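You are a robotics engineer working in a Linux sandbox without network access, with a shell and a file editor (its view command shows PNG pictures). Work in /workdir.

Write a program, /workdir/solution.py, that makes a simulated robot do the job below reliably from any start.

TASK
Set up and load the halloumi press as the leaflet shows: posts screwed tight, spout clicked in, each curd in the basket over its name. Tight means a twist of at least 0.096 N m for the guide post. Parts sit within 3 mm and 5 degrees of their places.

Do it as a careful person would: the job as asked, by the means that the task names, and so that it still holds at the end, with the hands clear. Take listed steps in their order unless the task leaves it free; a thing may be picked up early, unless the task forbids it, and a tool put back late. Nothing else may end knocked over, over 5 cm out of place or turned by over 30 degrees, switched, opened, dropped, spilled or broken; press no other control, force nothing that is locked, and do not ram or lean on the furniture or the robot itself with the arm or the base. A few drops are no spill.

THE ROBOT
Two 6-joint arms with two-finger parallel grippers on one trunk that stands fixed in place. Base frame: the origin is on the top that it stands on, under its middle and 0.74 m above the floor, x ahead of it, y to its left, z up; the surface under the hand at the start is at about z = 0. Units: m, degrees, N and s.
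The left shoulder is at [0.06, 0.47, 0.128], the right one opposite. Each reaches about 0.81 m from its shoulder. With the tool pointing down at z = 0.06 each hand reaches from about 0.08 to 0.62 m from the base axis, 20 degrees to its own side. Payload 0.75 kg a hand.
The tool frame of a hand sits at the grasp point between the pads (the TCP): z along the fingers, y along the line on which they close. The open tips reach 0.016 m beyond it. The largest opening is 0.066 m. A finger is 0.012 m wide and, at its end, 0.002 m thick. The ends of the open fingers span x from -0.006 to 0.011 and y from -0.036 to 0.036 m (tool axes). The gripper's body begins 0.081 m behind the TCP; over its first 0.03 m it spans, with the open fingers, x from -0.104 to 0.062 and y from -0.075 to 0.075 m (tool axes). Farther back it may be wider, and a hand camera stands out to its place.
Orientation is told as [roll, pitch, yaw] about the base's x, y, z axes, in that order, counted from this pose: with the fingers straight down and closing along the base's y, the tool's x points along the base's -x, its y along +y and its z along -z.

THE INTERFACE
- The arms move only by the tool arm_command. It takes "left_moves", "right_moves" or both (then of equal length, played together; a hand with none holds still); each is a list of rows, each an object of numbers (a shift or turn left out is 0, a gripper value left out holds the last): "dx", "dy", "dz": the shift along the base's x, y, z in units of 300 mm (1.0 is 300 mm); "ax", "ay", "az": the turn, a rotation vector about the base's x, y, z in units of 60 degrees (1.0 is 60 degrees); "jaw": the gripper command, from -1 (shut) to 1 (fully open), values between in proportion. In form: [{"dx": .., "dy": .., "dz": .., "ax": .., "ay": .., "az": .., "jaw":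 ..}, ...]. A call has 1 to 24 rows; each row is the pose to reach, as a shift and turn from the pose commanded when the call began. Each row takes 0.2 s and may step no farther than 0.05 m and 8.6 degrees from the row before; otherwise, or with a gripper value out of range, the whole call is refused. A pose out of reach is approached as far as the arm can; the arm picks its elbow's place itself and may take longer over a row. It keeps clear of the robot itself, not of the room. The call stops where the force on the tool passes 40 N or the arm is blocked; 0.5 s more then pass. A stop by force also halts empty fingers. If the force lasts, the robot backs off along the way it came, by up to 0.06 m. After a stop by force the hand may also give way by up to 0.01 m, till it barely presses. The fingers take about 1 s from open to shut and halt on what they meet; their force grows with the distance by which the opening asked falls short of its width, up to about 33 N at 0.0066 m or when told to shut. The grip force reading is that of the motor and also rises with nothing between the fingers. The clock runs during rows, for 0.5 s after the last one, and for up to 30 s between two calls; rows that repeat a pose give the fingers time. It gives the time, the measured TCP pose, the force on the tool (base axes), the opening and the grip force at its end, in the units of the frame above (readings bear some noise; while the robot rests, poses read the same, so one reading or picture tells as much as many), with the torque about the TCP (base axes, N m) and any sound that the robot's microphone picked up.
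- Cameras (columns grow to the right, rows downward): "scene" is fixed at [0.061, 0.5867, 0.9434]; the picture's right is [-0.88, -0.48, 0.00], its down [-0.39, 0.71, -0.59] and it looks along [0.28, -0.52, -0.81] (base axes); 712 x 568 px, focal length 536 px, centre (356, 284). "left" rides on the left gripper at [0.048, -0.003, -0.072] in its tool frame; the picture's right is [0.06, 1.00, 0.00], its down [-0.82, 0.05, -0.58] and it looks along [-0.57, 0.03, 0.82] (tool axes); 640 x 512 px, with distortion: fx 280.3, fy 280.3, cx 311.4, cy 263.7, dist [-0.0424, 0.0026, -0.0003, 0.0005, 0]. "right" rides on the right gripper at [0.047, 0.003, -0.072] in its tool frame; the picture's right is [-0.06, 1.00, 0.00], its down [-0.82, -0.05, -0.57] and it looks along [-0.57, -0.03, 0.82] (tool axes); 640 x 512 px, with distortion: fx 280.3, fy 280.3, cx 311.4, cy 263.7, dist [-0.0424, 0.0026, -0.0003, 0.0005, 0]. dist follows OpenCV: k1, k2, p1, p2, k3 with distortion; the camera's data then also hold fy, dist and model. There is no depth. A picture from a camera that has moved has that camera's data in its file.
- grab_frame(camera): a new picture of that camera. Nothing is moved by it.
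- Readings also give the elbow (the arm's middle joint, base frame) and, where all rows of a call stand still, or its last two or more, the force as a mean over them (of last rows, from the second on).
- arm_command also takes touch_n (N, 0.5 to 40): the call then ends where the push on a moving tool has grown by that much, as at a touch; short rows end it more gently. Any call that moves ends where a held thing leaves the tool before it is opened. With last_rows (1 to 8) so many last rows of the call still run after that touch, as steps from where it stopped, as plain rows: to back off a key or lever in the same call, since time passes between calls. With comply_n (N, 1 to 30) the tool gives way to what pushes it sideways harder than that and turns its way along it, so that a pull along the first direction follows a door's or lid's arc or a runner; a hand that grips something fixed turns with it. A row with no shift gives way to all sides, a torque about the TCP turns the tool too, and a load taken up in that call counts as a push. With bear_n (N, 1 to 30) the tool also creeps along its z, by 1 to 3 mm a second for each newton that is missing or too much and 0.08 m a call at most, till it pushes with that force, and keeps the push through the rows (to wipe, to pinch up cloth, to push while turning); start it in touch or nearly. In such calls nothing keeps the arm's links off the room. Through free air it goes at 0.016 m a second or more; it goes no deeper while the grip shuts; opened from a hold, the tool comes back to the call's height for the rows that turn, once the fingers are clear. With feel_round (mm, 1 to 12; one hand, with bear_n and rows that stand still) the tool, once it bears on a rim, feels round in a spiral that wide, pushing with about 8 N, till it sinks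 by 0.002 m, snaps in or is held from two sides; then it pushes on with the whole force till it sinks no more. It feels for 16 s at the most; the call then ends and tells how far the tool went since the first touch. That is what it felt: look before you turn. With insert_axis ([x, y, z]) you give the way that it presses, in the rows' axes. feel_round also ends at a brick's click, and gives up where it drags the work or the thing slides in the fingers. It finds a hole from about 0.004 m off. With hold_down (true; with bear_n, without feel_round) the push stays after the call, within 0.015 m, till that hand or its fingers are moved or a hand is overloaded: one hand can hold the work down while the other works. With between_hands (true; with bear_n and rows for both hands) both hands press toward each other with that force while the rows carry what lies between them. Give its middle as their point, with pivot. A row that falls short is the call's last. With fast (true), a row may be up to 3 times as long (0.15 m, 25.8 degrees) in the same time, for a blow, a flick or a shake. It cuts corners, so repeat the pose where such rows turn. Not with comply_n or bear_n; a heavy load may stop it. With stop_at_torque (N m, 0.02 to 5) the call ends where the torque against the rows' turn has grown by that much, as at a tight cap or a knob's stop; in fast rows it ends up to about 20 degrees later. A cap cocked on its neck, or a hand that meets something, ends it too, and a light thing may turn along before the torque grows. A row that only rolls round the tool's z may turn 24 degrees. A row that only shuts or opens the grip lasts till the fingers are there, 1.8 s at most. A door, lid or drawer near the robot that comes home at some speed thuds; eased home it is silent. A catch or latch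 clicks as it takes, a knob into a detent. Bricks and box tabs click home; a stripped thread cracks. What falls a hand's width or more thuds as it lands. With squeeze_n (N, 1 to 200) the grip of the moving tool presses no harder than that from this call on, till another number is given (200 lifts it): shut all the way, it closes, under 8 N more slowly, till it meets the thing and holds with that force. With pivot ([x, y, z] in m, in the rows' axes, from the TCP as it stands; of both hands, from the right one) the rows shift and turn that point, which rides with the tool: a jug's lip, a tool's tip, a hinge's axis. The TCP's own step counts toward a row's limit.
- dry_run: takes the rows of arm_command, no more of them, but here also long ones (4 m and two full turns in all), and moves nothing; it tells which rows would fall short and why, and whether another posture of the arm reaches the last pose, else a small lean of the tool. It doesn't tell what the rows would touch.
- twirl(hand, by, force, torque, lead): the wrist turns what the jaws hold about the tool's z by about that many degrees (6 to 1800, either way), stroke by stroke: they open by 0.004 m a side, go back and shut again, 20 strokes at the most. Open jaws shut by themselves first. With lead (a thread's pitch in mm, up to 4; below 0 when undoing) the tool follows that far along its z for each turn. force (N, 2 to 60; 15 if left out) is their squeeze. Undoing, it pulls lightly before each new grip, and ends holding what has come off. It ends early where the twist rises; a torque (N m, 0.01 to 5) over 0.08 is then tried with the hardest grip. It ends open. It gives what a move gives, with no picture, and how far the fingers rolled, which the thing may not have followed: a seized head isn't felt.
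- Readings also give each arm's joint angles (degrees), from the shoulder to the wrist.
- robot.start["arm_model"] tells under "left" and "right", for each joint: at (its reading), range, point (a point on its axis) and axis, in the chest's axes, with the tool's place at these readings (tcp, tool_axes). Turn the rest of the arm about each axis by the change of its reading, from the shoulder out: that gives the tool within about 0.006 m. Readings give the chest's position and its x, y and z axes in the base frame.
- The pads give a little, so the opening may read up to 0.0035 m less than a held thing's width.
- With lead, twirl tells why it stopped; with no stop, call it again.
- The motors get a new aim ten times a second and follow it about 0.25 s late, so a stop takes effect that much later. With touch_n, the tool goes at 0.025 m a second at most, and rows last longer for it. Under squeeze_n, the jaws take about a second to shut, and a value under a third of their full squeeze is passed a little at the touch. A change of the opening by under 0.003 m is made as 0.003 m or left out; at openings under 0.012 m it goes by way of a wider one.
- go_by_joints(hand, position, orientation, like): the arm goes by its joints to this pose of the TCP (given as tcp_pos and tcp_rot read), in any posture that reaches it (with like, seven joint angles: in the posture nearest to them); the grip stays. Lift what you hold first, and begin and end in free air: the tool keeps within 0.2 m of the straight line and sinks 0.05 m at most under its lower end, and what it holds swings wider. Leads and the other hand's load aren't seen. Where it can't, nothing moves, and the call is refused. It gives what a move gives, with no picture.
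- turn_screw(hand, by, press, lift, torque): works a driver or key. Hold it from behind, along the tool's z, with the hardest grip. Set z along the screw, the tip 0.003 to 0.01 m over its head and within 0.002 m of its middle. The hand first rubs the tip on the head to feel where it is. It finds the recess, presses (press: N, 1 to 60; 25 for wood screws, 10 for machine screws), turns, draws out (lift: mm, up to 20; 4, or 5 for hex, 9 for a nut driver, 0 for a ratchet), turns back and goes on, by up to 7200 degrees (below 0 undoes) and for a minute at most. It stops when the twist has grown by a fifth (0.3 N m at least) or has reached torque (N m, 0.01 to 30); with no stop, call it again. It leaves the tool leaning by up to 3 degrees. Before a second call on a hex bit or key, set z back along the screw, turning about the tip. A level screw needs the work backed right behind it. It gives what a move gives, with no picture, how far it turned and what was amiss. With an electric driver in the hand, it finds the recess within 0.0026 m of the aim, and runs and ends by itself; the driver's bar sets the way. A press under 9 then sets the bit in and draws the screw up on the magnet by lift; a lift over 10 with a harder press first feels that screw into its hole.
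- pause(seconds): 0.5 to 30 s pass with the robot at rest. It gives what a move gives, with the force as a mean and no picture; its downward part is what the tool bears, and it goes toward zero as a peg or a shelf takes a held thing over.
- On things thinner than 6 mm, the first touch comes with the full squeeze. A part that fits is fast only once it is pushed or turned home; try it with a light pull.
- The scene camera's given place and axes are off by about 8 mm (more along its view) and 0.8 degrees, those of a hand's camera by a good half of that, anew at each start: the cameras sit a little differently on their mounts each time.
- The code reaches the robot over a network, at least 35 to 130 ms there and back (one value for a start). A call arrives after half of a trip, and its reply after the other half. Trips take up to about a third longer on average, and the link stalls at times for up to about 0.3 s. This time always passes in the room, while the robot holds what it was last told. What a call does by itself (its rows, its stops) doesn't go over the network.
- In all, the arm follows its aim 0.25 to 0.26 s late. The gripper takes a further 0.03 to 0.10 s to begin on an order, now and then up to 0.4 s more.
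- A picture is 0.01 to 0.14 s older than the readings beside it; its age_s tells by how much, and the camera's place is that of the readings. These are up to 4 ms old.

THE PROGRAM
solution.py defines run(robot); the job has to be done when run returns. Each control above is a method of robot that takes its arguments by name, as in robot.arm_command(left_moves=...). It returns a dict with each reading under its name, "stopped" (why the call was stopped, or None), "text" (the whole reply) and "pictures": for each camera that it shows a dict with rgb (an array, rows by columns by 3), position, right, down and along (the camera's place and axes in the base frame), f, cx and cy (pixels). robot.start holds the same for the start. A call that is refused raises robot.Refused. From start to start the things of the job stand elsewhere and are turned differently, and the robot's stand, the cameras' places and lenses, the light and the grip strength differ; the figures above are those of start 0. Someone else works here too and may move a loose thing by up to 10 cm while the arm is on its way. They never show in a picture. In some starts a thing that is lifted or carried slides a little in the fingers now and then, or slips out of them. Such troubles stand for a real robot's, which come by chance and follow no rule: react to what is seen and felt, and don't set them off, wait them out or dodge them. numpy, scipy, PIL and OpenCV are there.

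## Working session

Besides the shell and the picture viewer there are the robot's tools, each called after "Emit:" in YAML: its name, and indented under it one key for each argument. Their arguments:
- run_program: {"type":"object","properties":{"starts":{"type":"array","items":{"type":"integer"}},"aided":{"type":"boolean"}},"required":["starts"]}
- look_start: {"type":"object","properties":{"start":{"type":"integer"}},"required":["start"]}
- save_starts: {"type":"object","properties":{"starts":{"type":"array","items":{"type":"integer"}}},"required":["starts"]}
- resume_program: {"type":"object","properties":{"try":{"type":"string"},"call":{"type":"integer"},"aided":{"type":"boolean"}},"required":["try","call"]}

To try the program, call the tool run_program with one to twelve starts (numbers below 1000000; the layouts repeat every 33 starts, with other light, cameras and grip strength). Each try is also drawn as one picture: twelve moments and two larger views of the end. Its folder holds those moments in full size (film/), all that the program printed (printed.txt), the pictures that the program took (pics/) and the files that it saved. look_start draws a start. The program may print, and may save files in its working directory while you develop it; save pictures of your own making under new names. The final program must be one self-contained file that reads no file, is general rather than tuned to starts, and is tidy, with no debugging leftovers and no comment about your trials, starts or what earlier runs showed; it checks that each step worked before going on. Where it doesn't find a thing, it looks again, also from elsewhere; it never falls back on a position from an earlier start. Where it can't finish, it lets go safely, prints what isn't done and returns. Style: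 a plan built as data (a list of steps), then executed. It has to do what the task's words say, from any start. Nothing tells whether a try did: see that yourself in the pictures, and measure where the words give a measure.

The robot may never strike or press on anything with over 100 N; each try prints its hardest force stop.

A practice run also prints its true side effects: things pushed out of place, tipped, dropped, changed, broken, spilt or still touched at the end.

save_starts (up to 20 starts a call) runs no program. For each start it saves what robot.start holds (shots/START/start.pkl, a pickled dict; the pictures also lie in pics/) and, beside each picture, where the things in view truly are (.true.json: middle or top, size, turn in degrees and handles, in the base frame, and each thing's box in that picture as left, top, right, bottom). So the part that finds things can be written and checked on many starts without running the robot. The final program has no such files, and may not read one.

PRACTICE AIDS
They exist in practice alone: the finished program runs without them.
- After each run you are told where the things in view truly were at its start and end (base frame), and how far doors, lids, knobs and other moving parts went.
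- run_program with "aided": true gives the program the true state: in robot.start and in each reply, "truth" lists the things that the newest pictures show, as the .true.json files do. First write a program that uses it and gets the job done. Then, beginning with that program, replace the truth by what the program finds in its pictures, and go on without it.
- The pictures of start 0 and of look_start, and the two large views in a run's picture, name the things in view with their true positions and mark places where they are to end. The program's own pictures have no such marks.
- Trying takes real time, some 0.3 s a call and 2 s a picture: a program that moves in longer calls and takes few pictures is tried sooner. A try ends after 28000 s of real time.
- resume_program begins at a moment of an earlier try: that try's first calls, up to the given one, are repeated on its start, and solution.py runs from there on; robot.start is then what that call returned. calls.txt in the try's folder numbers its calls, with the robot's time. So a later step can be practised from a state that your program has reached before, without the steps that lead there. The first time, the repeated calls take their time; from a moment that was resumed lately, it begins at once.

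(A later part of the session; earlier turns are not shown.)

```bash
cd /workdir && cat src/a_base.py src/b_shapes.py
```

```text
"""Sets up and loads the halloumi press in the order of its leaflet.

The arms first calibrate themselves from their own pictures. Every part has a
mesh model that is fitted to the edges in those pictures: on the table, in the
fingers and in its place. The job is a list of steps, each one checked by sight.
"""
import functools
import itertools
from dataclasses import dataclass, replace

import cv2
import numpy as np
from scipy import sparse
from scipy.spatial import cKDTree
from scipy.spatial.transform import Rotation

MM = 0.001
DEG = np.pi / 180
UP = np.array([0.0, 0.0, 1.0])
HANDS = ("left", "right")
SIDE = {"left": 1, "right": -1}


class Trouble(Exception):
    """A step did not go as it should."""


# ---------------------------------------------------------------- rigid poses

def turn(vector):
    return Rotation.from_rotvec(vector).as_matrix()


def turn_of(matrix):
    return Rotation.from_matrix(matrix).as_rotvec()


def spinner(axis):
    """A function that gives the rotations about this axis by an angle or an array of them."""
    cross = np.cross(np.eye(3), axis)
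    return lambda a: np.eye(3) + np.multiply.outer(np.sin(a), cross) + np.multiply.outer(1 - np.cos(a), cross @ cross)


about_x, about_y, about_z = map(spinner, np.eye(3))


def pose(position=(0, 0, 0), rotation=np.eye(3)):
    T = np.zeros((*np.broadcast_shapes(np.shape(position)[:-1], rotation.shape[:-2]), 4, 4))
    T[..., :3, :3], T[..., :3, 3], T[..., 3, 3] = rotation, position, 1
    return T


def inverse(T):
    return pose(-T[:3, :3].T @ T[:3, 3], T[:3, :3].T)


def apply(T, points):
    """The points as the pose, or each of several poses, puts them."""
    return np.asarray(points) @ T[..., :3, :3].swapaxes(-1, -2) + (T[:3, 3] if T.ndim == 2 else T[..., None, :3, 3])


def shifted(T, shift):
    return pose(T[..., :3, 3] + shift, T[..., :3, :3])


def nudged(T, twist):
    """T shifted by twist[:3] and turned about its own origin by twist[3:]."""
    return pose(T[:3, 3] + twist[:3], turn(twist[3:]) @ orthonormal(T[:3, :3]))


def twist_between(A, B):
    return np.r_[B[:3, 3] - A[:3, 3], turn_of(B[:3, :3] @ A[:3, :3].T)]


def norm(v):
    return np.linalg.norm(v, axis=-1)


def unit(v):
    return v / np.maximum(norm(v), 1e-12)[..., None]


def orthonormal(matrix):
    u, _, v = np.linalg.svd(matrix)
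    return u @ v


def wrap(angle):
    return (angle + np.pi) % (2 * np.pi) - np.pi


def heading(T):
    return np.arctan2(T[1, 0], T[0, 0])


def lean(T):
    return np.arccos(np.clip(T[..., 2, 2], -1, 1))


def tool_axes(yaw, tilt=0.0):
    """Fingers down, then tilted by tilt toward the compass direction yaw."""
    return about_z(yaw) @ about_y(np.pi - tilt)


# ----------------------------------------------------------------- kinematics

LINKS = np.array([[0, 0, 0], [0, 0, 0], [0.05955, 0, 0.3], [0, 0, 0.2], [0, 0, 0.1], [0, 0, 0.1047]])
TCP_BEYOND_ROLL = 0.095
JOINT_LOW = np.array([-120, -95, 29, -130, 18, -166]) * DEG
JOINT_HIGH = np.array([120, 66, 165, 130, 120, 166]) * DEG


def forward(shoulder, q):
    """The tool pose, and each joint's point and axis, for one set of angles or many."""
    R, p, points, axes = about_z(0 * q[..., 0]), shoulder, [], []
    for i, link in enumerate(LINKS):
        bends = i in (1, 2, 4)
        p = p + R @ link
        points.append(p)
        axes.append(R[..., 1 if bends else 2])
        R = R @ (about_y if bends else about_z)(q[..., i])
    return pose(p + R[..., 2] * TCP_BEYOND_ROLL, R), np.stack(points, -2), np.stack(axes, -2)


def backward(shoulder, T, least_elbow=0.0):
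    """Joint angles with the elbow up and the wrist unflipped. Out of reach, the hand falls short."""
    wrist = T[..., :3, 3] - T[..., :3, 2] * (LINKS[5, 2] + TCP_BEYOND_ROLL) - shoulder
    upper, fore, crook = norm(LINKS[2]), LINKS[3, 2] + LINKS[4, 2], np.arctan2(LINKS[2, 0], LINKS[2, 2])
    bend = np.arccos(np.clip((norm(wrist) ** 2 - upper ** 2 - fore ** 2) / (2 * upper * fore), -1, 1))
    bend = np.maximum(bend, least_elbow - crook)
    waist = np.arctan2(wrist[..., 1], wrist[..., 0])
    lift = (np.arctan2(norm(wrist[..., :2]), wrist[..., 2]) - crook
            - np.arctan2(fore * np.sin(bend), upper + fore * np.cos(bend)))
    W = (about_z(waist) @ about_y(lift + bend + crook)).swapaxes(-1, -2) @ T[..., :3, :3]
    return np.stack([waist, lift, bend + crook, np.arctan2(W[..., 1, 2], W[..., 0, 2]),
                     lean(W), np.arctan2(W[..., 2, 1], -W[..., 2, 0])], -1)


def within_limits(q, grace=0.0):
    return bool(((JOINT_LOW - grace < q) & (q < JOINT_HIGH + grace)).all())


# --------------------------------------------------------------------- shapes
# A shape is a list of lofts: stacks of closed rings of points, in millimetres.

def lathe(profile, x=0.0, y=0.0, sides=32):
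    """A round body from (radius, height) pairs, bottom first and up the outside."""
    a = np.arange(sides) * 2 * np.pi / sides
    return np.array([np.c_[x + r * np.cos(a), y + r * np.sin(a), np.full(sides, z)] for r, z in profile])


def solid(*rings):
    """A convex body between anticlockwise rings, closed at both ends."""
    rings = np.array(rings, float)
    ends = [np.broadcast_to(ring.mean(0), ring.shape) for ring in (rings[0], rings[-1])]
    return np.array([ends[0], *rings, ends[1]])


def prism(outline, z0, z1):
    return solid(*[[(x, y, z) for x, y in outline] for z in (z0, z1)])


def box(x0, x1, y0, y1, z0, z1):
    return prism([(x0, y0), (x1, y0), (x1, y1), (x0, y1)], z0, z1)


def hoop(inner, outer, z0, z1, x=0.0, y=0.0):
    return lathe([(outer, z0), (outer, z1), (inner, z1), (inner, z0)], x, y, 24)


def mirrored(loft):
    return loft[:, ::-1] * [1, -1, 1]


class Shape:
    """Triangles (what it hides), edge samples (what it looks like) and skin points (what it touches).
    The true edges may stray from the samples by its roughness."""

    def __init__(self, lofts, step=2.0, grain=3.0, rough=0.15):
        self.lofts = [rings.reshape(-1, 3) * MM for rings in lofts]
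        triangles, edges = [], []
        for rings in lofts:
            ahead = np.roll(rings, -1, 1)
            a, b, c, d = rings[:-1], ahead[:-1], ahead[1:], rings[1:]
            normal = unit(np.cross(c - a, d - b))
            triangles += [np.stack([a, b, c], 2), np.stack([a, c, d], 2)]
            padded = np.concatenate([-normal[:1], normal, -normal[-1:]])
            edges.append(np.stack([rings, ahead, padded[:-1], padded[1:]], 2).reshape(-1, 4, 3))
            walls = slice(int(np.ptp(rings[0], axis=0).max() == 0),
                          len(a) - int(np.ptp(rings[-1], axis=0).max() == 0))
            edges.append(np.stack([a, d, np.roll(normal, 1, 1), normal], 2)[walls].reshape(-1, 4, 3))
        triangles = np.concatenate([t.reshape(-1, 3, 3) for t in triangles])
        area = norm(np.cross(triangles[:, 1] - triangles[:, 0], triangles[:, 2] - triangles[:, 0])) / 2
        self.triangles = triangles[area > 1e-6] * MM

        edges = np.concatenate(edges)
        count = np.ceil(norm(edges[:, 1] - edges[:, 0]) / step).astype(int)
        share = np.concatenate([(np.arange(n) + 0.5) / max(n, 1) for n in count])[:, None]
        edges = np.repeat(edges, count, 0)
        self.points = (edges[:, 0] * (1 - share) + edges[:, 1] * share) * MM
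        self.tangents = unit(edges[:, 1] - edges[:, 0])
        self.normals = edges[:, 2:]
        self.crease = (self.normals[:, 0] * self.normals[:, 1]).sum(1) < 0.7
        self.rough = np.full(len(edges), rough * MM)

        rng = np.random.default_rng(0)
        chosen = rng.choice(len(area), int(6 * area.sum() / grain ** 2), p=area / area.sum())
        skin = np.einsum("nk,nkd->nd", rng.dirichlet([1, 1, 1], len(chosen)), triangles[chosen])
        skin = np.vstack([self.points[self.crease] / MM, skin])
        self.skin = skin[np.unique(np.floor(skin / grain), axis=0, return_index=True)[1]] * MM
        corners = self.triangles.reshape(-1, 3)
        self.centre = (corners.min(0) + corners.max(0)) / 2
        self.radius = norm(corners - self.centre).max()


# The board's frame: origin on the table under the middle of its top, x away from the names.
DECK = 86
FRONT = -49.5
RING_Y = (99, 33, -33, -99)
NAME_Y = {99: 99, 33: 42}
STUD_Y = 157
STUD_TOP = 95.5
CUP_SEAT = (-105, 0, 8.7)
CRADLE_SEAT = (FRONT - 1.3, 0, 68)
PEG_Y = 66
PEG_TOP = 55
BEAM_TOP = 16
POST_LENGTH, POST_WIDTH = 125, 18
CURD_HEIGHT = 44
BASKET_FLOOR = 3.7
FOLLOWER_HEIGHT = 30
SLATE_TOP = 5.3

SPOUT_WALLS = [box(0, 21.4, 9.2, 11.8, 2, 16), prism([(21.4, 9.2), (49, 4.5), (49, 6.7), (21.4, 11.8)], 2, 10)]
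BOARD_SIDES = [box(-59.5, 59.5, 130, 159.5, 0, 61), box(-70, FRONT, 13.2, 16.4, 66.5, 71.5),
               lathe([(3.7, DECK), (3.7, STUD_TOP), (0, STUD_TOP)], 0, STUD_Y, 16)]
SHAPES = {
    "board": Shape([box(FRONT, -FRONT, -179.7, 179.7, 61, DECK), box(-139, -39.5, -34, 34, 0, 7.5),
                    box(-39.5, -8.5, -130, 130, 0, 7), box(-70, FRONT, -16.4, 16.4, 59, 66.5),
                    hoop(24.1, 28.1, 7.5, 13, CUP_SEAT[0]), *[hoop(27, 31.7, DECK, 90.4, 0, y) for y in RING_Y],
                    *BOARD_SIDES, *map(mirrored, BOARD_SIDES)], step=3),
    "beam": Shape([box(-18, 18, -176, 176, 0, BEAM_TOP),
                   *[lathe([(10, BEAM_TOP), (10, BEAM_TOP - 0.5)], 0, y, 24) for y in (-STUD_Y, STUD_Y)],
                   *[lathe([(6, BEAM_TOP), (6, 50), (3.7, PEG_TOP), (0, PEG_TOP)], 0, y, 16) for y in (-PEG_Y, PEG_Y)]]),
    "post": Shape([lathe([(0, 0), (15.5, 0), (15.5, 12), (9, 12), (9, 115), (6, POST_LENGTH), (0, POST_LENGTH)])]),
    "cup": Shape([lathe([(0, 0), (22.8, 0), (26.2, 46), (23, 46), (20.7, 5), (20, 3.6), (18.6, 3), (0, 3)])], rough=0.3),
    "spout": Shape([prism([(0, -11.8), (21.4, -11.8), (49, -6.7), (49, 6.7), (21.4, 11.8), (0, 11.8)], 0, 2),
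                    *SPOUT_WALLS, *map(mirrored, SPOUT_WALLS)], step=1.5, grain=2),
    "basket": Shape([lathe([(0, 0), (24.7, 0), (28.8, 35.8), (25.9, 35.8), (22.7, 6), (22, 4.4), (20.5, BASKET_FLOOR),
                            (0, BASKET_FLOOR)])], rough=0.6),
    "curd": Shape([lathe([(0, 0), (17.8, 0), (19.2, 0.4), (20.2, 1.4), (20.7, 2.8), (24.1, 41.5), (23.8, 42.8), (22.9, 43.7),
                          (21.6, CURD_HEIGHT), (0, CURD_HEIGHT)])]),
    "follower": Shape([lathe([(0, 0), (23.5, 0), (23.5, 7.8), (8.9, 7.8), (8.9, FOLLOWER_HEIGHT), (0, FOLLOWER_HEIGHT)])]),
    "weight": Shape([lathe([(6.5, 0), (25, 0), (25, 30), (6.5, 30), (6.5, 0)])]),
    "leaflet": Shape([solid([(0, -210, 4), (3, -210, 4), (3, 210, 4), (0, 210, 4)],
                            [(148, -210, 266), (151, -210, 266), (151, 210, 266), (148, 210, 266)]),
                      box(3, 160, -210, 210, 0, 4)], step=6, grain=6),
    "slate": Shape([box(-165, 165, -33.6, 33.6, 0, SLATE_TOP)], step=4, grain=4),
}

# The robot's own bases and pole; one finger in the tool's axes, its gripping face at y = 0; the gripper's body.
FIXTURES = Shape([*[lathe([(105, 0), (105, 20), (70, 20), (70, 170), (0, 170)], 60, y) for y in (-470, 470)],
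                  lathe([(58, 0), (58, 45), (40, 45), (40, 110), (30, 110), (30, 700), (0, 700)], -18)], step=5, grain=5)
FINGER_BLADE = solid([(-28, 7, -56), (19, 7, -56), (11, 31, -56), (-16, 31, -56)],
                     [(-16, 4, -25), (15, 4, -25), (10.5, 31, -25), (-6, 16, -25)],
                     [(-2, 0, 15.4), (7, 0, 17.9), (7, 2, 17.9), (-2, 2, 15.4)])
FINGER_ROOT = box(-30, 26, 7, 42, -81, -42)
FINGERS = {1: Shape([FINGER_BLADE, FINGER_ROOT], step=4, grain=5),
           -1: Shape([mirrored(FINGER_BLADE), mirrored(FINGER_ROOT)], step=4, grain=5)}
GRIPPER_BODY = Shape([box(-30, 26, -76, 76, -104, -81), box(-108, -30, -25, 25, -130, -81), box(26, 64, -9, 9, -93, -70),
                      lathe([(0, -220), (48, -220), (48, -135), (32, -104)], sides=12)], step=8, grain=12)
```

```bash
cd /workdir && cat src/h_workshop.py | head -420
```

```text
# -------------------------------------------------------------------- looking

SURVEY = [(-15, 0.26, 0.28, -8, 0, 25), (-15, 0.40, 0.26, 8, -20, -20), (0, 0.47, 0.24, 10, 0, 0),
          (20, 0.46, 0.25, 8, 18, 25), (17, 0.37, 0.27, 0, 0, -60), (17, 0.24, 0.32, 0, 22, 0),
          (45, 0.25, 0.28, -12, 0, -25), (49, 0.38, 0.29, 12, -22, 15), (45, 0.52, 0.28, 24, 0, -15),
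          (70, 0.47, 0.26, 10, 15, 0), (75, 0.38, 0.25, -5, 0, 60), (85, 0.27, 0.29, -5, -18, 0)]
SCENERY = ("board", "leaflet", "slate")
PATCHES = np.array([(x, y, 0) for x in (0.15, 0.4, 0.65) for y in (-0.5, -0.25, 0, 0.25, 0.5)])
FIT_DOUBT = dict(x=1.5, y=1.5, z=1.5, roll=0.5, pitch=0.5, yaw=1.5)
PATCH = np.array([(x, y, 0.03) for x in (-0.1, 0, 0.1) for y in (-0.1, 0, 0.1)])


class Table:
    """The two arms, and what their cameras have shown of the things on the table."""

    def __init__(self, robot):
        self.arms, self.things, self.names = [Arm(robot, hand) for hand in HANDS], [], {}

    def all_of(self, kind):
        return [thing for thing in self.things if thing.kind == kind]

    def others(self, thing):
        return [other for other in self.things if other is not thing and not other.lost]

    def relief(self, without=None):
        return Relief([thing for thing in self.things if thing is not without])

    @property
    def board(self):
        return self.all_of("board")[0]

    def park(self, arm):
        if np.abs(arm.q - stance(arm, *PARKED)).max() > 8 * DEG:
            for path in route(arm, stance(arm, *PARKED), self.relief()):
                arm.follow(path)

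    def travel(self, arm, goal, thing=None):
        """Parks the other arm and takes this one, with the thing that it holds, to these joint angles."""
        self.park(self.arms[arm is self.arms[0]])
        held = inverse(arm.tool) @ thing.pose if thing else None
        cargo = apply(held, thing.shape.skin[::3]) if thing else NO_CARGO
        try:
            for path in route(arm, goal, self.relief(thing), cargo):
                arm.follow(path)
        finally:
            if thing:
                thing.pose = arm.tool @ held

    def look_at(self, points, count, distance, facing=UP):
        views = []
        for arm, q in viewpoints(self.arms, points, self.relief(), count, distance, facing):
            self.travel(arm, q)
            if arm.jaw < WIDEST:
                arm.grip(WIDEST)
            views.append(arm.look())
        return views

    def survey(self):
        """Looks over the whole table, calibrates the arms by those pictures and finds all the things."""
        views = []
        for arm in self.arms:
            arm.follow(np.linspace(arm.q, stance(arm, *PARKED)))
        for arm in self.arms:
            for place in SURVEY:
                arm.follow(np.linspace(arm.q, stance(arm, *place)))
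                views.append(arm.look())
            arm.follow(np.linspace(arm.q, stance(arm, *PARKED)))
        if calibrate(self.arms, views) > 0.6:
            raise Trouble("the pictures of the table don't agree with each other")
        for arm in self.arms:
            learn_table_tint(arm, [view for view in views if view.arm is arm])
        self.things = find_things(views, dict.fromkeys(SCENERY, 1), [])
        if not self.all_of("board") or not self.all_of("leaflet"):
            raise Trouble("the board or the leaflet isn't seen")
        self.things += find_things(views, {kind: LOOKS[kind].count for kind in HANDLING}, self.things)
        for kind in HANDLING:
            missing = LOOKS[kind].count - len(self.all_of(kind))
            self.things += [Thing(kind, self.board.pose, lost=True) for _ in range(missing)]

    def read_names(self):
        """Reads the names on the board's front by the colour of their letters."""
        for count, pair in itertools.product((1, 3), (RING_Y[:2], RING_Y[2:])):
            patches = {y: name_patch(self.board, y) for y in pair if y not in self.names}
            if patches:
                points = np.vstack([patch[::12, ::20].reshape(-1, 3) for patch in patches.values()])
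                for view in self.look_at(points, count, 0.16, -self.board.pose[:3, 0]):
                    for y, patch in patches.items():
                        seen = patch[::6, ::6].reshape(-1, 3) - self.board.pose[:3, 0] * MM
                        bodies = [(thing.shape, thing.pose) for thing in self.others(None)]
                        if view.shows(patch)[1].all() and view.hidden(seen, bodies).mean() < 0.15:
                            redness = redness_of_ink(patch, view)
                            self.names[y] = "chilli" if redness > 0.25 else "mint" if redness < -0.2 else "plain"
        if len(self.names) < len(RING_Y):
            raise Trouble("the names can't all be read")

    def find_again(self, thing):
        """Looks for a lost thing at its last place, then round it, and then all over the table."""
        views = self.look_at(apply(thing.pose, thing.shape.skin[::40]), 2, 0.18)
        thing.lost = not self.refit(thing, views, 0.65, x=12, y=12, z=3, yaw=8 * thing.turns)
        last = thing.centre * [1, 1, 0]
        for middle in [last, *PATCHES[norm(PATCHES - last).argsort()]]:
            if not thing.lost:
                return
            views = self.look_at(middle + PATCH, 4, 0.24)
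            area = (middle[:2] + [[-0.2], [0.2]]).clip(*TABLE_TOP)
            for found in find_things(views, {thing.kind: 1}, self.others(thing), area):
                thing.pose, thing.flavour = found.pose, thing.flavour or found.flavour
                thing.lost = thing.placed = False
        if thing.lost:
            raise Trouble(f"a {thing.kind} isn't found")

    def refit(self, thing, views, least=0.5, **play):
        """Fits the thing anew within that play, if it then has at least that merit. Tells whether it has."""
        others = self.others(thing)
        frame = dict(axes=about_z(heading(thing.pose)), pivot=thing.pose[:3, :3] @ thing.shape.centre)
        doubt = {name: min(size, FIT_DOUBT[name]) for name, size in play.items()}
        T, found = best_fit(thing.shape, thing.pose, views, spread_of(**play, **frame), spread_of(**doubt, **frame), others)
        if merit_of(Thing(thing.kind, T), found, views, others) < least:
            return False
        thing.pose = T
        return True

    def board_shift(self, views, without=None, **play):
        """How far from its known pose these pictures show the board, with the parts on it."""
        board, play = self.board, play or dict(x=5, y=5, z=3)
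        parts = [board] + [thing for thing in self.others(without) if thing.placed]
        pivot = np.mean([view.tool[:3, 3] for view in views], 0) - board.pose[:3, 3]
        T, found = best_fit(Assembly(parts), board.pose, views, spread_of(**play, pivot=pivot),
                            spread_of(1.5, 1.5, 1.5, 0.1, 0.1, 0.3, pivot=pivot),
                            [thing for thing in self.others(None) if thing not in parts])
        if found < 0.45:
            raise Trouble("the board isn't where it was")
        return T @ inverse(board.pose)

    def move_board(self, shift):
        """Moves the board's pose, and those of the parts on it, by as much of the shift as lies along the table."""
        T = shift @ self.board.pose
        shift = pose(T[:3, 3] * [1, 1, 0], about_z(heading(T))) @ inverse(self.board.pose)
        for thing in self.things:
            if thing is self.board or thing.placed:
                thing.pose = shift @ thing.pose

    def locate_board(self):
        """Looks at the board from end to end, for it may have been pushed; in need, from farther off."""
        views = []
        for y in (STUD_Y, -STUD_Y):
            points = np.array([(x, y * share, DECK + 5) for x in (FRONT, -FRONT) for share in (0, 0.5, 1.1)]) * MM
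            views += self.look_at(apply(self.board.pose, points), 1, 0.2)
        try:
            self.move_board(self.board_shift(views, x=20, y=20, yaw=6))
        except Trouble:
            views += self.look_at(self.board.centre + PATCH, 4, 0.3)
            for found in find_things(views, {"board": 1}, []):
                self.move_board(found.pose @ inverse(self.board.pose))
        self.move_board(self.board_shift(views, x=3, y=3, z=2, yaw=1))


# ------------------------------------------------------------------- handling

DODGES = np.array([(0, 0, 0), (0, 0, 0), (0, 1, 0), (0, -1, 0), (1.5, 0, 0), (-1.5, 0, 0)]) * MM
TIGHT = 0.096
MOST_TURNING = 9 * 360
HARDEST_PRESS = 50
PLACE_SHIFTS, PLACE_TURN = np.array([1.9, 2.1, 2.3, 2.5, 2.7, 3, 3, 3]) * MM, 4.5 * DEG


class Workshop(Table):
    """What the hands do with the things."""

    def __init__(self, robot):
        super().__init__(robot)
        self.parts, self.busy, self.carried = {}, None, None

    def fit_in_hand(self, arm, thing, grasp, view):
        """Finds how the thing lies in the fingers, where it may have slid. Tells whether it is seen there."""
        frame = dict(axes=arm.tool[:3, :3], pivot=apply(arm.tool, grasp.pinch) - thing.pose[:3, 3])
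        for slide, swing in ((4, 10), (14, 30)):
            T, found = best_fit(thing.shape, thing.pose, [view], spread_of(x=slide, z=slide, pitch=swing, **frame),
                                spread_of(1, 0.4, 1, 0.5, 1, 0.5, **frame), self.others(thing))
            if found > 0.55 and arm.holding:
                thing.pose = T
                return True
        return False

    def sight(self, arm, thing):
        """Checks from where the hand is that the thing is still there, and corrects its pose."""
        thing.lost = not self.refit(thing, [arm.look()], x=5, y=5, z=3, yaw=4 * thing.turns)
        if thing.lost:
            raise Trouble(f"the {thing.kind} isn't where it was")
        return thing.pose

    def approach(self, arm, T, opening):
        self.travel(arm, backward(arm.shoulder, standoff(T)))
        arm.grip(opening)

    def close_on(self, arm, thing, width):
        arm.grip(0, HANDLING[thing.kind].squeeze)
        thing.lost = not -3.5 * MM < arm.opening - width < 2 * MM
        if thing.lost:
            raise Trouble(f"the fingers didn't close on the {thing.kind}")

    def take(self, thing, leg):
        arm, grasp, handling = leg.arm, leg.grasp, HANDLING[thing.kind]
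        self.approach(arm, thing.pose @ grasp.tool, grasp.opening)
        T = self.sight(arm, thing) @ grasp.tool
        near = nudged(T, 0.42 * twist_between(T, standoff(T)))
        self.busy = arm, grasp.opening
        arm.glide(near, 0.5)
        arm.settle(near, grasp.pinch)
        T = self.sight(arm, thing) @ grasp.tool
        arm.glide(shifted(T, 1.5 * MM * UP), 0.25)
        arm.settle(T, grasp.pinch, MM)
        self.close_on(arm, thing, grasp.width)
        held = inverse(arm.tool) @ thing.pose
        held[1, 3] -= apply(held @ grasp.tool, grasp.pinch)[1]
        rise = handling.gates[0] * MM + HOVER if thing.placed else LIFT
        self.carried = thing, leg if thing.placed else replace(leg, target=thing.pose, final=False)
        arm.load, thing.placed = handling.weight, False
        arm.glide(shifted(arm.tool, rise * UP), 0.3)
        thing.pose = arm.tool @ held
        if not self.fit_in_hand(arm, thing, grasp, arm.look()):
            raise Trouble(f"the {thing.kind} isn't seen in the fingers")

    def lower(self, arm, seat, way, foot, end, arc):
        """Lowers the tool in small steps till it is so far above the seat, or is held up. Gives its height."""
        height = aim = -arm.miss(seat, foot)[2]
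        while height > end + 0.7 * MM:
            aim = max(aim - 4 * MM, end) if aim > end else aim - 2 * MM
            arm.inch(shifted(seat, aim * way), foot, arc, free=False)
            before, height = height, -arm.miss(seat, foot)[2]
            if height - aim > (4.5 if before - height < 0.8 * MM else 8) * MM:
                break
        return height

    def aim(self, thing, leg):
        """Looks at the held thing and the board at once. Gives the target as this arm has to take it."""
        view = leg.arm.look()
        seen = self.fit_in_hand(leg.arm, thing, leg.grasp, view)
        if leg.final and not seen:
            raise Trouble(f"the {thing.kind} isn't seen in the fingers")
        return self.board_shift([view]) @ leg.target if leg.final else leg.target

    def descend(self, thing, leg, target, gates, way):
        """Takes the held thing down through the gates to the target. Tells whether it got there."""
        arm, handling = leg.arm, HANDLING[thing.kind]
        held, arc = inverse(arm.tool) @ thing.pose, min(1.2 * DEG, 1.2 * MM / thing.shape.radius)
        seat, foot, slack = target @ inverse(held), held[:3, 3], (handling.slack if leg.final else 12) * MM
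        for gate, end in zip(gates, [*gates[1:], 0]):
            arm.settle(shifted(seat, gate * way), foot, 0.6 * MM, arc)
            height = self.lower(arm, seat, way, foot, end, arc)
            if height > end + slack:
                arm.glide(shifted(seat, (gates[0] + HOVER) * way), 0.25)
                break
        else:
            if leg.final and not handling.guided:
                arm.settle(shifted(seat, (max(height, 0) + 0.5 * MM) * way), foot, 0.7 * MM, arc)
        thing.pose = arm.tool @ held
        return height <= end + slack

    def bring(self, thing, leg):
        """Carries the thing to its target and lowers it there; where it is held up, a little to one side."""
        handling = HANDLING[thing.kind]
        gates, way = np.array(handling.gates if leg.final else [6]) * MM, UP + handling.slant * leg.target[:3, 0]
        hover = shifted(leg.target, (gates[0] + HOVER) * way) @ inverse(thing.pose) @ leg.arm.tool
        self.travel(leg.arm, backward(leg.arm.shoulder, hover), thing)
        if not any(self.descend(thing, leg, self.aim(thing, leg) @ pose(aside), gates, way) for aside in DODGES):
            raise Trouble(f"the {thing.kind} doesn't go down into its place")

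    def let_go(self):
        arm, opening = self.busy
        arm.load, self.carried = 0.0, None
        arm.send([arm.reading + arm.sag(arm.reading)] * 2)
        arm.grip(opening)
        self.busy = None
        arm.glide(standoff(arm.tool), 0.3)

    def rehearse(self, arm, post, stroke, stretches):
        """Makes the stroke with open fingers. Gives it so corrected that the post keeps its place
        between them, and for each stretch the twist that is no more than the joints' friction."""
        arm.settle(shifted(stroke[0], self.sight(arm, post)[:3, 3]), STROKE_PINCH)
        seen, idle = [self.sight(arm, post)[:3, 3]], []
        path = backward(arm.shoulder, shifted(stroke, seen[0]))
        for stretch in stretches:
            arm.drive(path[stretch], relax=False)
            idle.append(arm.twist)
            seen.append(self.sight(arm, post)[:3, 3])
        arm.follow(path[::-1])
        drift = np.polynomial.polynomial.polyfit([0] + [stretch[-1] for stretch in stretches], seen, 2)
        drift = np.polynomial.polynomial.polyval(np.arange(len(stroke)), drift).T
        return shifted(stroke, drift - drift[0]), idle

    def screw(self, post):
        """Turns the post on its stud, stroke by stroke, till it keeps resisting with more than the twist that is asked."""
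        arm, stroke = best_stroke(self.arms, pose(post.pose[:3, 3]), self.relief(post))
        sweep, resisted = (len(stroke) - 1) * STROKE_STEP, []
        stretches = np.array_split(np.arange(1, len(stroke)), max(round(sweep / 35), 2))
        self.approach(arm, shifted(stroke[0], post.pose[:3, 3]), STROKE_OPENING)
        self.busy = arm, STROKE_OPENING
        stroke, idle = self.rehearse(arm, post, stroke, stretches)
        for _ in range(MOST_TURNING // sweep):
            tools = shifted(stroke, self.sight(arm, post)[:3, 3])
            path = backward(arm.shoulder, tools)
            arm.settle(tools[0], STROKE_PINCH)
            self.close_on(arm, post, POST_WIDTH * MM)
            for stretch, friction in zip(stretches, idle):
                arm.drive(path[stretch], free=False, relax=False)
                resisted.append(arm.twist - friction > TIGHT)
                if sum(resisted[-4:]) >= 3:
                    return self.let_go()
            arm.grip(STROKE_OPENING)
            arm.follow(path[::-1])
        raise Trouble("the post doesn't get tight")

    def check(self, step, tolerance):
        """Measures the step's part against the board in pictures from two sides."""
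        thing = self.parts[step]
        views = self.look_at(apply(step.place(self.board), thing.shape.skin[::40]), 2, 0.16)
        self.move_board(self.board_shift(views, thing))
        thing.pose = step.place(self.board)
        for view in views:
            view.stand_at(inverse(self.board_shift([view], thing)) @ view.tool)
        thing.lost = not self.refit(thing, views, x=4, y=4, z=4, roll=5, pitch=5, yaw=2 * thing.turns)
        if thing.lost or not step.is_met_by(thing, self.board, tolerance):
            raise Trouble(f"the {thing.kind} doesn't sit in its place")

    def choose(self, step):
        """The part that suits the step and is the easiest to bring."""
        flavour = self.names[step.seat[1]] if step.kind == "curd" else ""
        loose = [thing for thing in self.all_of(step.kind) if thing not in self.parts.values() and thing.flavour == flavour]
        if not loose:
            raise Trouble(f"no {flavour} {step.kind} is left")
        goal = step.place(self.board)
        return min(loose, key=lambda thing: (first_leg(self.arms, thing, goal, self.relief(thing)).cost,
                                             abs(thing.centre[1])))

    def plan_leg(self, thing, goal):
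        relief = self.relief(thing)
        leg = first_leg(self.arms, thing, goal, relief)
        return leg if leg.cost < 3 * COST_OF_A_LEG else first_leg(self.arms, thing, goal, relief, free_spots(thing.kind, relief))

    def place(self, step):
        """Takes the step's part to its place, by way of other spots where no one grasp serves."""
        thing = self.parts[step]
        for _ in range(4):
            leg = self.plan_leg(thing, step.place(self.board))
            if leg.arm is None:
                break
            self.take(thing, leg)
            self.bring(thing, leg)
            if leg.final and step.fastening == "click" and not leg.arm.press(HARDEST_PRESS):
                raise Trouble(f"the {thing.kind} doesn't click in")
            thing.placed = leg.final
            self.let_go()
            if leg.final:
                return
        raise Trouble(f"no hand can bring the {thing.kind} to its place")

    def fit(self, step, tolerance):
        """Places the step's part unless it is there already, fastens it and checks it."""
        for thing in self.things:
            if thing.lost:
                self.find_again(thing)
        thing = self.parts[step] = self.parts.get(step) or self.choose(step)
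        if not (thing.placed and (step.fastening or step.is_met_by(thing, self.board, tolerance))):
            self.place(step)
        if step.fastening == "screw":
            try:
                self.screw(thing)
            finally:
                walk, thing.pose = (thing.pose - step.place(self.board))[:3, 3], step.place(self.board)
                self.move_board(pose(walk))
            self.locate_board()
        self.check(step, tolerance)

    def free_hands(self):
        """Sets down what is held where it was taken, and draws the hand back."""
        if self.carried:
            thing, leg = self.carried
            if leg.arm.holding:
                self.bring(thing, leg)
                thing.placed = leg.final
            else:
                thing.pose, thing.lost = pose(leg.arm.tool[:3, 3] * [1, 1, 0]), True
        if self.busy:
            self.let_go()

    def complete(self, step):
        """Does the step. After trouble it frees the hands, looks at the board anew and tries again."""
        for attempt, tolerance in enumerate(PLACE_SHIFTS, 1):
            try:
                if attempt > 1:
                    self.free_hands()
                    self.locate_board()
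                return self.fit(step, tolerance)
            except Trouble:
                if attempt == len(PLACE_SHIFTS):
                    raise


# ------------------------------------------------------------------- the plan

@dataclass(frozen=True)
class Step:
    """A part, its seat and heading on the board, in millimetres and degrees, and how it is made fast there."""
    kind: str
    seat: tuple
    yaw: float = 0.0
    fastening: str = ""

    def place(self, board):
        return board.pose @ pose(np.array(self.seat) * MM, about_z(self.yaw * DEG))

    def is_met_by(self, thing, board, tolerance):
        miss = inverse(self.place(board)) @ thing.pose
        shift = apply(miss, thing.shape.centre) - thing.shape.centre
        turned = max(lean(miss), np.arcsin(abs(miss[1, 0])) * thing.turns)
        return norm(shift * [1, 1, 0.7]) < tolerance and turned < PLACE_TURN
```

```bash
cd /workdir && sed -n 420,440p src/h_workshop.py; cat src/d_arm.py; cat x_dev.py x_e1.py build.py
```

```text
CURD_SEAT = DECK + BASKET_FLOOR
FOLLOWER_SEAT = CURD_SEAT + CURD_HEIGHT
BEAM_SEAT = FOLLOWER_SEAT + FOLLOWER_HEIGHT
PLAN = [
    *[Step("post", (0, y, DECK), fastening="screw") for y in (STUD_Y, -STUD_Y)],
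    Step("cup", CUP_SEAT),
    Step("spout", CRADLE_SEAT, 180, "click"),
    *[Step("basket", (0, y, DECK)) for y in RING_Y],
    *[Step("curd", (0, y, CURD_SEAT)) for y in RING_Y],
    *[Step("follower", (0, y, FOLLOWER_SEAT)) for y in RING_Y],
    Step("beam", (0, 0, BEAM_SEAT)),
    *[Step("weight", (0, y, BEAM_SEAT + BEAM_TOP)) for y in (PEG_Y, -PEG_Y)],
]
# ----------------------------------------------------------------------- arms

WEIGHTS = 9.81 * np.array([0, 0, 0.86, 0, 0.51, 0.65])
COMPLIANCE = np.array([0, 0.17, 0.15, 0.6, 0.4, 0]) * DEG
FRICTION = np.array([0.27, 0.2, 0.25, 0.03, 0.08, 0.05]) * DEG
FRICTION_PER_SAG = 0.3
WAKE_UP = np.array([0, 0, 0, 0, 0, 0.9]) * DEG
WIDEST = 0.066
ROW_SHIFT, ROW_TURN = 0.03, 6 * DEG
PATH_ROWS = 18


def camera_pose(picture):
    return pose(picture["position"], orthonormal(np.c_[picture["right"], picture["down"], picture["along"]]))


class Arm:
    """One arm, in true angles and poses. Its moves make up for the sag and friction of its joints."""

    def __init__(self, robot, hand):
        model, chest = robot.start["arm_model"][hand], np.array(robot.start["chest position"])
        self.robot, self.hand = robot, hand
        self.shoulder = self.told_shoulder = np.round(chest + model["point"][1], 3)
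        self.offsets, self.load, self.jaw, self.mounts_seen = np.zeros(6), 0.0, WIDEST, []
        self.friction, self.table_tint = FRICTION, np.zeros(3, np.float32)
        self.read(robot.start)
        self.mount = self.told_mount = inverse(self.tool) @ camera_pose(robot.start["pictures"][hand])
        self.command = self.reading + self.sag(self.reading)

    def read(self, reply):
        axes = Rotation.from_euler("xyz", reply[self.hand + "_tcp_rot"], degrees=True).as_matrix() @ tool_axes(0)
        self.reading = backward(self.told_shoulder, pose(reply[self.hand + "_tcp_pos"], axes))
        self.opening = reply[self.hand + "_gripper_width"]
        self.reply = reply

    @property
    def q(self):
        return self.reading + self.offsets

    @property
    def tool(self):
        return self.tool_at(self.q)

    def tool_at(self, q):
        return forward(self.shoulder, q)[0]

    def angles_for(self, T):
        """The joint angles of a tool pose, or None where the arm can't take it."""
        q = backward(self.shoulder, T)
        return q if within_limits(q) else None

    def line(self, A, B):
        """Joint angles along the straight line from A to B, or None where it leaves the arm's reach."""
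        twist = twist_between(A, B)
        count = 2 + int(max(norm(twist[:3]) / 0.008, norm(twist[3:]) / (3 * DEG)))
        path = np.array([backward(self.shoulder, nudged(A, twist * share)) for share in np.linspace(0, 1, count)])
        return path if within_limits(path[1:], 5 * DEG) and np.abs(np.diff(path, axis=0)).max() < 30 * DEG else None

    @property
    def holding(self):
        return self.jaw == 0 and self.opening > 5 * MM

    @property
    def twist(self):
        """The torque on the tool about the upright, with the joints' friction."""
        return self.reply[self.hand + "_moment"][2]

    def sag(self, q):
        """By how much the command has to lead the joints so that they bear the arm and its load."""
        T, points, axes = forward(self.shoulder, q)
        levers = np.cross(axes[:, None], np.vstack([points, T[:3, 3]]) - points[:, None])[..., 2]
        return COMPLIANCE * (np.triu(levers) @ np.r_[WEIGHTS, self.load])

    def send(self, commands, **options):
        start, rows = forward(self.shoulder, self.command)[0], []
        jump = twist_between(start, forward(self.shoulder, commands[0])[0])
        lead_in = np.linspace(self.command, commands[0], 2 + int(norm(jump[:3]) / 0.04 + norm(jump[3:]) / (8 * DEG)))
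        for command in [*lead_in[1:], *commands[1:]]:
            twist = twist_between(start, forward(self.shoulder, command)[0]) / np.repeat([0.3, 60 * DEG], 3)
            rows.append(dict(zip(("dx", "dy", "dz", "ax", "ay", "az"), twist.tolist()), jaw=2 * self.jaw / WIDEST - 1))
        try:
            self.read(self.robot.arm_command(**{self.hand + "_moves": rows}, **options))
        except self.robot.Refused as refusal:
            raise Trouble(f"a move of the {self.hand} arm was refused: {refusal}")
        self.command = self.reading + self.sag(self.reading) if self.reply["stopped"] else commands[-1]

    def drive(self, targets, free=True, relax=True):
        """One call through the targets. After a move through free air, the miss corrects the next commands."""
        start, targets, way, commands = self.reading, targets - self.offsets, np.zeros(6), []
        for q, step in zip(targets, np.diff([start, *targets], axis=0)):
            way, sag = np.where(np.abs(step) > 0.01 * DEG, np.sign(step), way), self.sag(q)
            commands.append(q + sag + way * (self.friction + FRICTION_PER_SAG * np.abs(sag)))
        rest = targets[-1] + sag
        self.send(commands + [commands[-1] + WAKE_UP, commands[-1] - WAKE_UP, rest + WAKE_UP, rest] * relax)
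        if self.reply["stopped"]:
            raise Trouble(f"the {self.hand} arm was stopped: {self.reply['stopped']}")
        if free:
            miss, slid = targets[-1] - self.reading, np.abs(targets[-1] - start) > DEG
            self.command = self.command - 0.4 * np.abs(way) * miss
            self.friction = np.clip(self.friction + 0.1 * slid * way * miss, 0, 3 * FRICTION)

    def follow(self, path, pace=1.0, free=True):
        """Runs along a path of joint angles, easing in and out."""
        path = np.array(path)
        tools = [self.tool_at(q) for q in path]
        twists = np.array([twist_between(a, b) for a, b in zip(tools, tools[1:])])
        rows = np.maximum(norm(twists[:, :3]) / ROW_SHIFT, norm(twists[:, 3:]) / ROW_TURN)
        clock = np.r_[0, np.cumsum(rows / pace + 1e-6)]
        calls = int(clock[-1] / (PATH_ROWS - 3)) + 1
        span = clock[-1] / calls
        speeds = np.ones(int(span) + 1) if span < 2 else np.r_[0.3, 0.7, np.ones(int(span) - 1), 0.6, 0.25, 0.08]
        for call in range(calls):
            times = span * (call + np.cumsum(speeds) / speeds.sum())
            self.drive(np.array([np.interp(times, clock, joint) for joint in path.T]).T, free)

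    def glide(self, T, pace=1.0, free=True):
        path = self.line(self.tool, T)
        if path is None:
            raise Trouble(f"the {self.hand} arm has no straight way there")
        self.follow(path, pace, free)

    def miss(self, T, tip):
        """The twist that would take the tool to T, with its shift measured at the tip, a point of the tool."""
        return twist_between(self.tool @ pose(tip), T @ pose(tip))

    def inch(self, T, tip, arc, free=True):
        """A step of a few millimetres. The wrist stands in for the sticky waist and elbow where it can."""
        tool, points, axes = forward(self.shoulder, self.q)
        weights = np.repeat([1, 0.02], 3)
        slopes, miss = np.c_[np.cross(axes, apply(tool, tip) - points), axes], self.miss(T, tip)
        for moving in ([1, 3, 4, 5], [0, 1, 3, 4, 5], [1, 2, 3, 4, 5], [0, 1, 2, 3, 4, 5]):
            step = np.zeros(6)
            step[moving] = np.linalg.lstsq((slopes[moving] * weights).T, miss * weights, rcond=1e-3)[0]
            if norm((miss - step @ slopes)[3:]) < 0.75 * arc:
                break
        self.drive(self.q + step * [[0.6], [1]], free)

    def settle(self, T, tip, within=0.8 * MM, arc=1.2 * DEG):
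        """Corrects the pose in free air till the tip is off by no more than that, or twice as much in height."""
        for _ in range(7):
            miss = self.miss(T, tip)
            if norm(miss[:3] * [1, 1, 0.5]) < within and norm(miss[3:]) < arc:
                return
            if norm(miss[:3]) > 6 * MM or norm(miss[3:]) > 3 * DEG:
                self.glide(T, 0.3)
            else:
                self.inch(T, tip, arc)

    def grip(self, opening, squeeze=200):
        self.jaw = float(np.clip(opening, 0, WIDEST))
        self.send([self.command] * 3, squeeze_n=squeeze)

    def press(self, force):
        """Bears down where the tool stands, harder and harder, till a click is heard. Tells whether one was."""
        q, load = self.q, self.load
        for self.load in -np.arange(10, force + 1, 5):
            self.drive(q[None], free=False)
            clicked = any(sound in self.reply["text"] for sound in ("snap", "click"))
            if clicked:
                break
        self.load = load
        return clicked

    def look(self):
        picture = self.robot.grab_frame(camera=self.hand)["pictures"][self.hand]
        told_tool = forward(self.told_shoulder, self.reading)[0]
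        self.mounts_seen.append(inverse(told_tool) @ camera_pose(picture))
        return View(self, picture, camera_pose(picture))


# ---- dev harness
import pickle, os, re, time, copy, traceback
np.set_printoptions(precision=1,suppress=True,linewidth=190)
START=int(re.search(r'start(\d+)',os.getcwd()).group(1)) if 'start' in os.getcwd() else -1
RUN=os.path.basename(os.getcwd())
S6=np.repeat([1e3,1/DEG],3)
class Counted:
    def __init__(s,robot,n=0): s.__dict__.update(r=robot,n=n,start=robot.start,Refused=robot.Refused)
    def __getattr__(s,k):
        f=getattr(s.r,k)
        def g(*a,**kw):
            s.__dict__['n']+=1; return f(*a,**kw)
        return g
ROBOT=None
def say(*a):
    with open('log.txt','a') as f: print('[%d]'%ROBOT.n,*a,file=f)
def shout(*a): say(*a); print('[%d]'%ROBOT.n,*a,flush=True)
def save(shop,label=''):
    os.makedirs('/workdir/state',exist_ok=True)
    d=dict(arms=[{k:v for k,v in a.__dict__.items() if k not in('robot','reply')} for a in shop.arms],things=[dict(t.__dict__) for t in shop.things],extra=dict(names=shop.names,carried=None,busy=None),parts={PLAN.index(k):shop.things.index(v) for k,v in shop.parts.items()})
    pickle.dump(d,open(f'/workdir/state/{RUN}_{ROBOT.n}.pkl','wb')); say('SAVED',label)
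def restore(robot,run,n):
    global ROBOT
    ROBOT=Counted(robot,n); d=pickle.load(open(f'/workdir/state/{run}_{n}.pkl','rb'))
    shop=Workshop.__new__(Workshop); shop.arms=[]; shop.__dict__.update(d['extra'])
    for s in d['arms']:
        a=Arm.__new__(Arm); a.__dict__.update(s); a.robot=ROBOT; a.read(robot.start); shop.arms.append(a)
    shop.things=[Thing(**t) for t in d['things']]; shop.parts={PLAN[k]:shop.things[v] for k,v in d['parts'].items()}
    return shop
def fresh(robot):
    global ROBOT
    ROBOT=Counted(robot); return Workshop(ROBOT)
def overlay(v,items,name,others=()):
    P=[v.project(apply(T,s.points[v.outline(s,T,others)])) for s,T in items]
    A=np.vstack(P) if sum(map(len,P)) else np.array([[320,256.]])
    half=int(np.clip(np.ptp(A,axis=0).max()/2+35,90,256)); c=(A.min(0)+A.max(0))/2
    x0=int(np.clip(c[0]-half,0,640-2*half)); y0=int(np.clip(c[1]-half,0,512-2*half)); scale=260/half
    im=cv2.resize(v.rgb[y0:y0+2*half,x0:x0+2*half,::-1],(520,520),interpolation=cv2.INTER_CUBIC)
    for p in P:
        for u in (p-[x0,y0]+.5)*scale-.5: cv2.circle(im,(int(round(u[0]*8)),int(round(u[1]*8))),5,(255,255,0),-1,cv2.LINE_AA,3)
    os.makedirs('ov',exist_ok=True); cv2.imwrite(f'ov/{name}.jpg',cv2.rotate(im,cv2.ROTATE_180))
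QUIET=[True]
_best=best_fit
def best_fit(shape,T,views,twists,spread,others):
    U,found=_best(shape,T,views,twists,spread,others)
    kind=([k for k,s in SHAPES.items() if s is shape]+['board'])[0]; st=traceback.extract_stack(); caller=st[-2].name if st[-2].name!='refit' and kind!='board' else st[-3].name if st[-3].name!='board_shift' else st[-4].name
    d=twist_between(T,U); A=views[0].tool[:3,:3] if caller=='fit_in_hand' else np.eye(3)
    c=shape.centre if kind!='board' else apply(inverse(T),np.mean([v.tool[:3,3] for v in views],0))
    say('   ',caller,kind,'found %.2f'%found,'moved',np.r_[(apply(U,c)-apply(T,c))@A,d[3:]@A]*S6)
    for i,v in enumerate(views[-2:]): overlay(v,[(shape,U)],'%04d_%s_%s%s'%(ROBOT.n,kind,caller,'_%d'%i if len(views)>1 else v.arm.hand[0]*(caller=='check')),others)
    return U,found
def state(a): return 'w %.1f f %.1f F %s M %s'%(a.opening*1e3,a.reply[a.hand+'_finger_force'],np.array(a.reply[a.hand+'_wrist_force']),a.reply[a.hand+'_moment'])
_send=Arm.send
def send(a,c,**o):
    _send(a,c,**o); txt=a.reply['text']
    for line in txt.split('\n'):
        if line.strip() and not re.match('time:|(left|right)(_| joints allow)|chest |stops so far',line): say('   !!',line[:200])
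Arm.send=send
_grip=Arm.grip
def grip(a,o,*s,**k):
    _grip(a,o,*s,**k)
    if o==0: say('    grip',state(a))
Arm.grip=grip
_settle=Arm.settle
def settle(a,T,tip=(0,0,0),*r,**k):
    m0=a.miss(T,tip); n=ROBOT.n; _settle(a,T,tip,*r,**k); say('    settle',m0[:3]*1e3,'->',a.miss(T,tip)*S6,'in',ROBOT.n-n)
Arm.settle=settle
_lower=Workshop.lower
def lower(s,a,T,way,foot,end,arc):
    n=ROBOT.n; TRACE.clear(); g=_lower(s,a,T,way,foot,end,arc); say('    lower to %.0f: %.1f'%(end*1e3,g*1e3),'lateral',np.array(TRACE)[:,:2].ravel()*1e3 if TRACE else '','z',np.array(TRACE)[:,2]*1e3 if TRACE else '','rot',a.miss(T,foot)[3:]/DEG,state(a)); return g
TRACE=[]; _inch=Arm.inch
def inch(a,T,tip,arc,free=True): _inch(a,T,tip,arc,free); TRACE.append(a.miss(T,tip))
Arm.inch=inch
Workshop.lower=lower
def describe(t,leg): say(t.kind,t.flavour,t.centre*1e3,leg.arm.hand,'tilt %.0f/%.0f'%(lean(-t.pose@leg.grasp.tool)/DEG,lean(-leg.target@leg.grasp.tool)/DEG),'pinch',apply(leg.grasp.tool,leg.grasp.pinch)*1e3,'cost %.1f'%leg.cost,'->',leg.target[:3,3]*1e3,'final' if leg.final else '')
def truth(a,*names):
    r=ROBOT.grab_frame(camera=a.hand); tr=r.get('truth',[])
    if isinstance(tr,dict): tr=tr.get('things',tr)
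    for t in tr:
        if any(n in t['name'] for n in names): say('    TRUTH',{k:v for k,v in t.items() if k!='box'})
def dump(arms,views,name,**more):
    A={a.hand:{k:v for k,v in a.__dict__.items() if k not in('robot','reply')} for a in arms}
    V=[{**v.__dict__,'arm':v.arm.hand,'colour':None,'rgb':cv2.imencode('.png',v.rgb)[1]} for v in views]
    pickle.dump(dict(arms=A,views=V,**more),open(name,'wb'))
SURVEYED=[]
_calibrate=calibrate
def calibrate(arms,views):
    e=_calibrate(arms,views); say('calibrated %.2f'%e); dump(arms,views,'survey.pkl'); return e

_take=Workshop.take
def take(s,t,leg): describe(t,leg); _take(s,t,leg)
Workshop.take=take
_drive=Arm.drive
def drive(a,T,free=True,relax=True):
    _drive(a,T,free,relax)
    if not relax: say('    stroke Mz %.2f'%a.twist,'w %.1f'%(a.opening*1e3),'off',a.miss(a.tool_at(T[-1]),STROKE_PINCH)[:3]*1e3)
    elif a.load<0: say('    press',a.load,a.miss(a.tool_at(T[-1]),STROKE_PINCH)*S6,state(a))
Arm.drive=drive
_merit=merit_of
def merit_of(t,found,views,others):
    m=_merit(t,found,views,others)
    if traceback.extract_stack()[-2].name=='refit': say('      merit %.2f'%m)
    return m
_check=Workshop.check
def check(s,step,tol):
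    try: _check(s,step,tol)
    finally:
        t=s.parts[step]; m=inverse(step.place(s.board))@t.pose
        say('    PLACE',t.kind,np.r_[apply(m,t.shape.centre)-t.shape.centre,turn_of(m[:3,:3])]*S6,'board',s.board.pose[:2,3]*1e3,'%.2f'%(heading(s.board.pose)/DEG))
Workshop.check=check
_fit=Workshop.fit
def fit(s,step,tol):
    try: _fit(s,step,tol)
    except Trouble as e: shout('TROUBLE step',PLAN.index(step),e); raise
Workshop.fit=fit
for _n in ('free_hands','locate_board','find_again'):
    def _w(s,*a,_f=getattr(Workshop,_n),_n=_n):
        say('  --',_n,*[t.kind for t in a])
        try: _f(s,*a)
        except Trouble as e: shout('  FAILED',_n,e); raise
    setattr(Workshop,_n,_w)
def work(shop,steps):
    for i in steps:
        step=PLAN[i]; say('=== STEP',i,step.kind,'friction',*[np.round(a.friction/DEG,2).tolist() for a in shop.arms]); shop.at=i; save(shop)
        try: shop.complete(step)
        except Trouble as e: shout('GIVEN UP',i,e); return
    save(shop)
    for a in shop.arms: shop.park(a)
    shout('DONE')
def run(robot):
    shop=fresh(robot); shop.survey(); shop.read_names(); say(shop.names,[(t.flavour,t.lost) for t in shop.all_of('curd')])
    work(shop,range(len(PLAN)))
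import glob,sys
src=''.join(open(f).read() for f in sorted(glob.glob('/workdir/src/*.py'))).rstrip()+'\n'
open('/workdir/core.py','w').write(src)
if len(sys.argv)>1:
    extra=''.join('\n\n'+open(f).read() for f in sys.argv[1:] if f!='final')
    open('/workdir/solution.py','w').write(src+extra)
```

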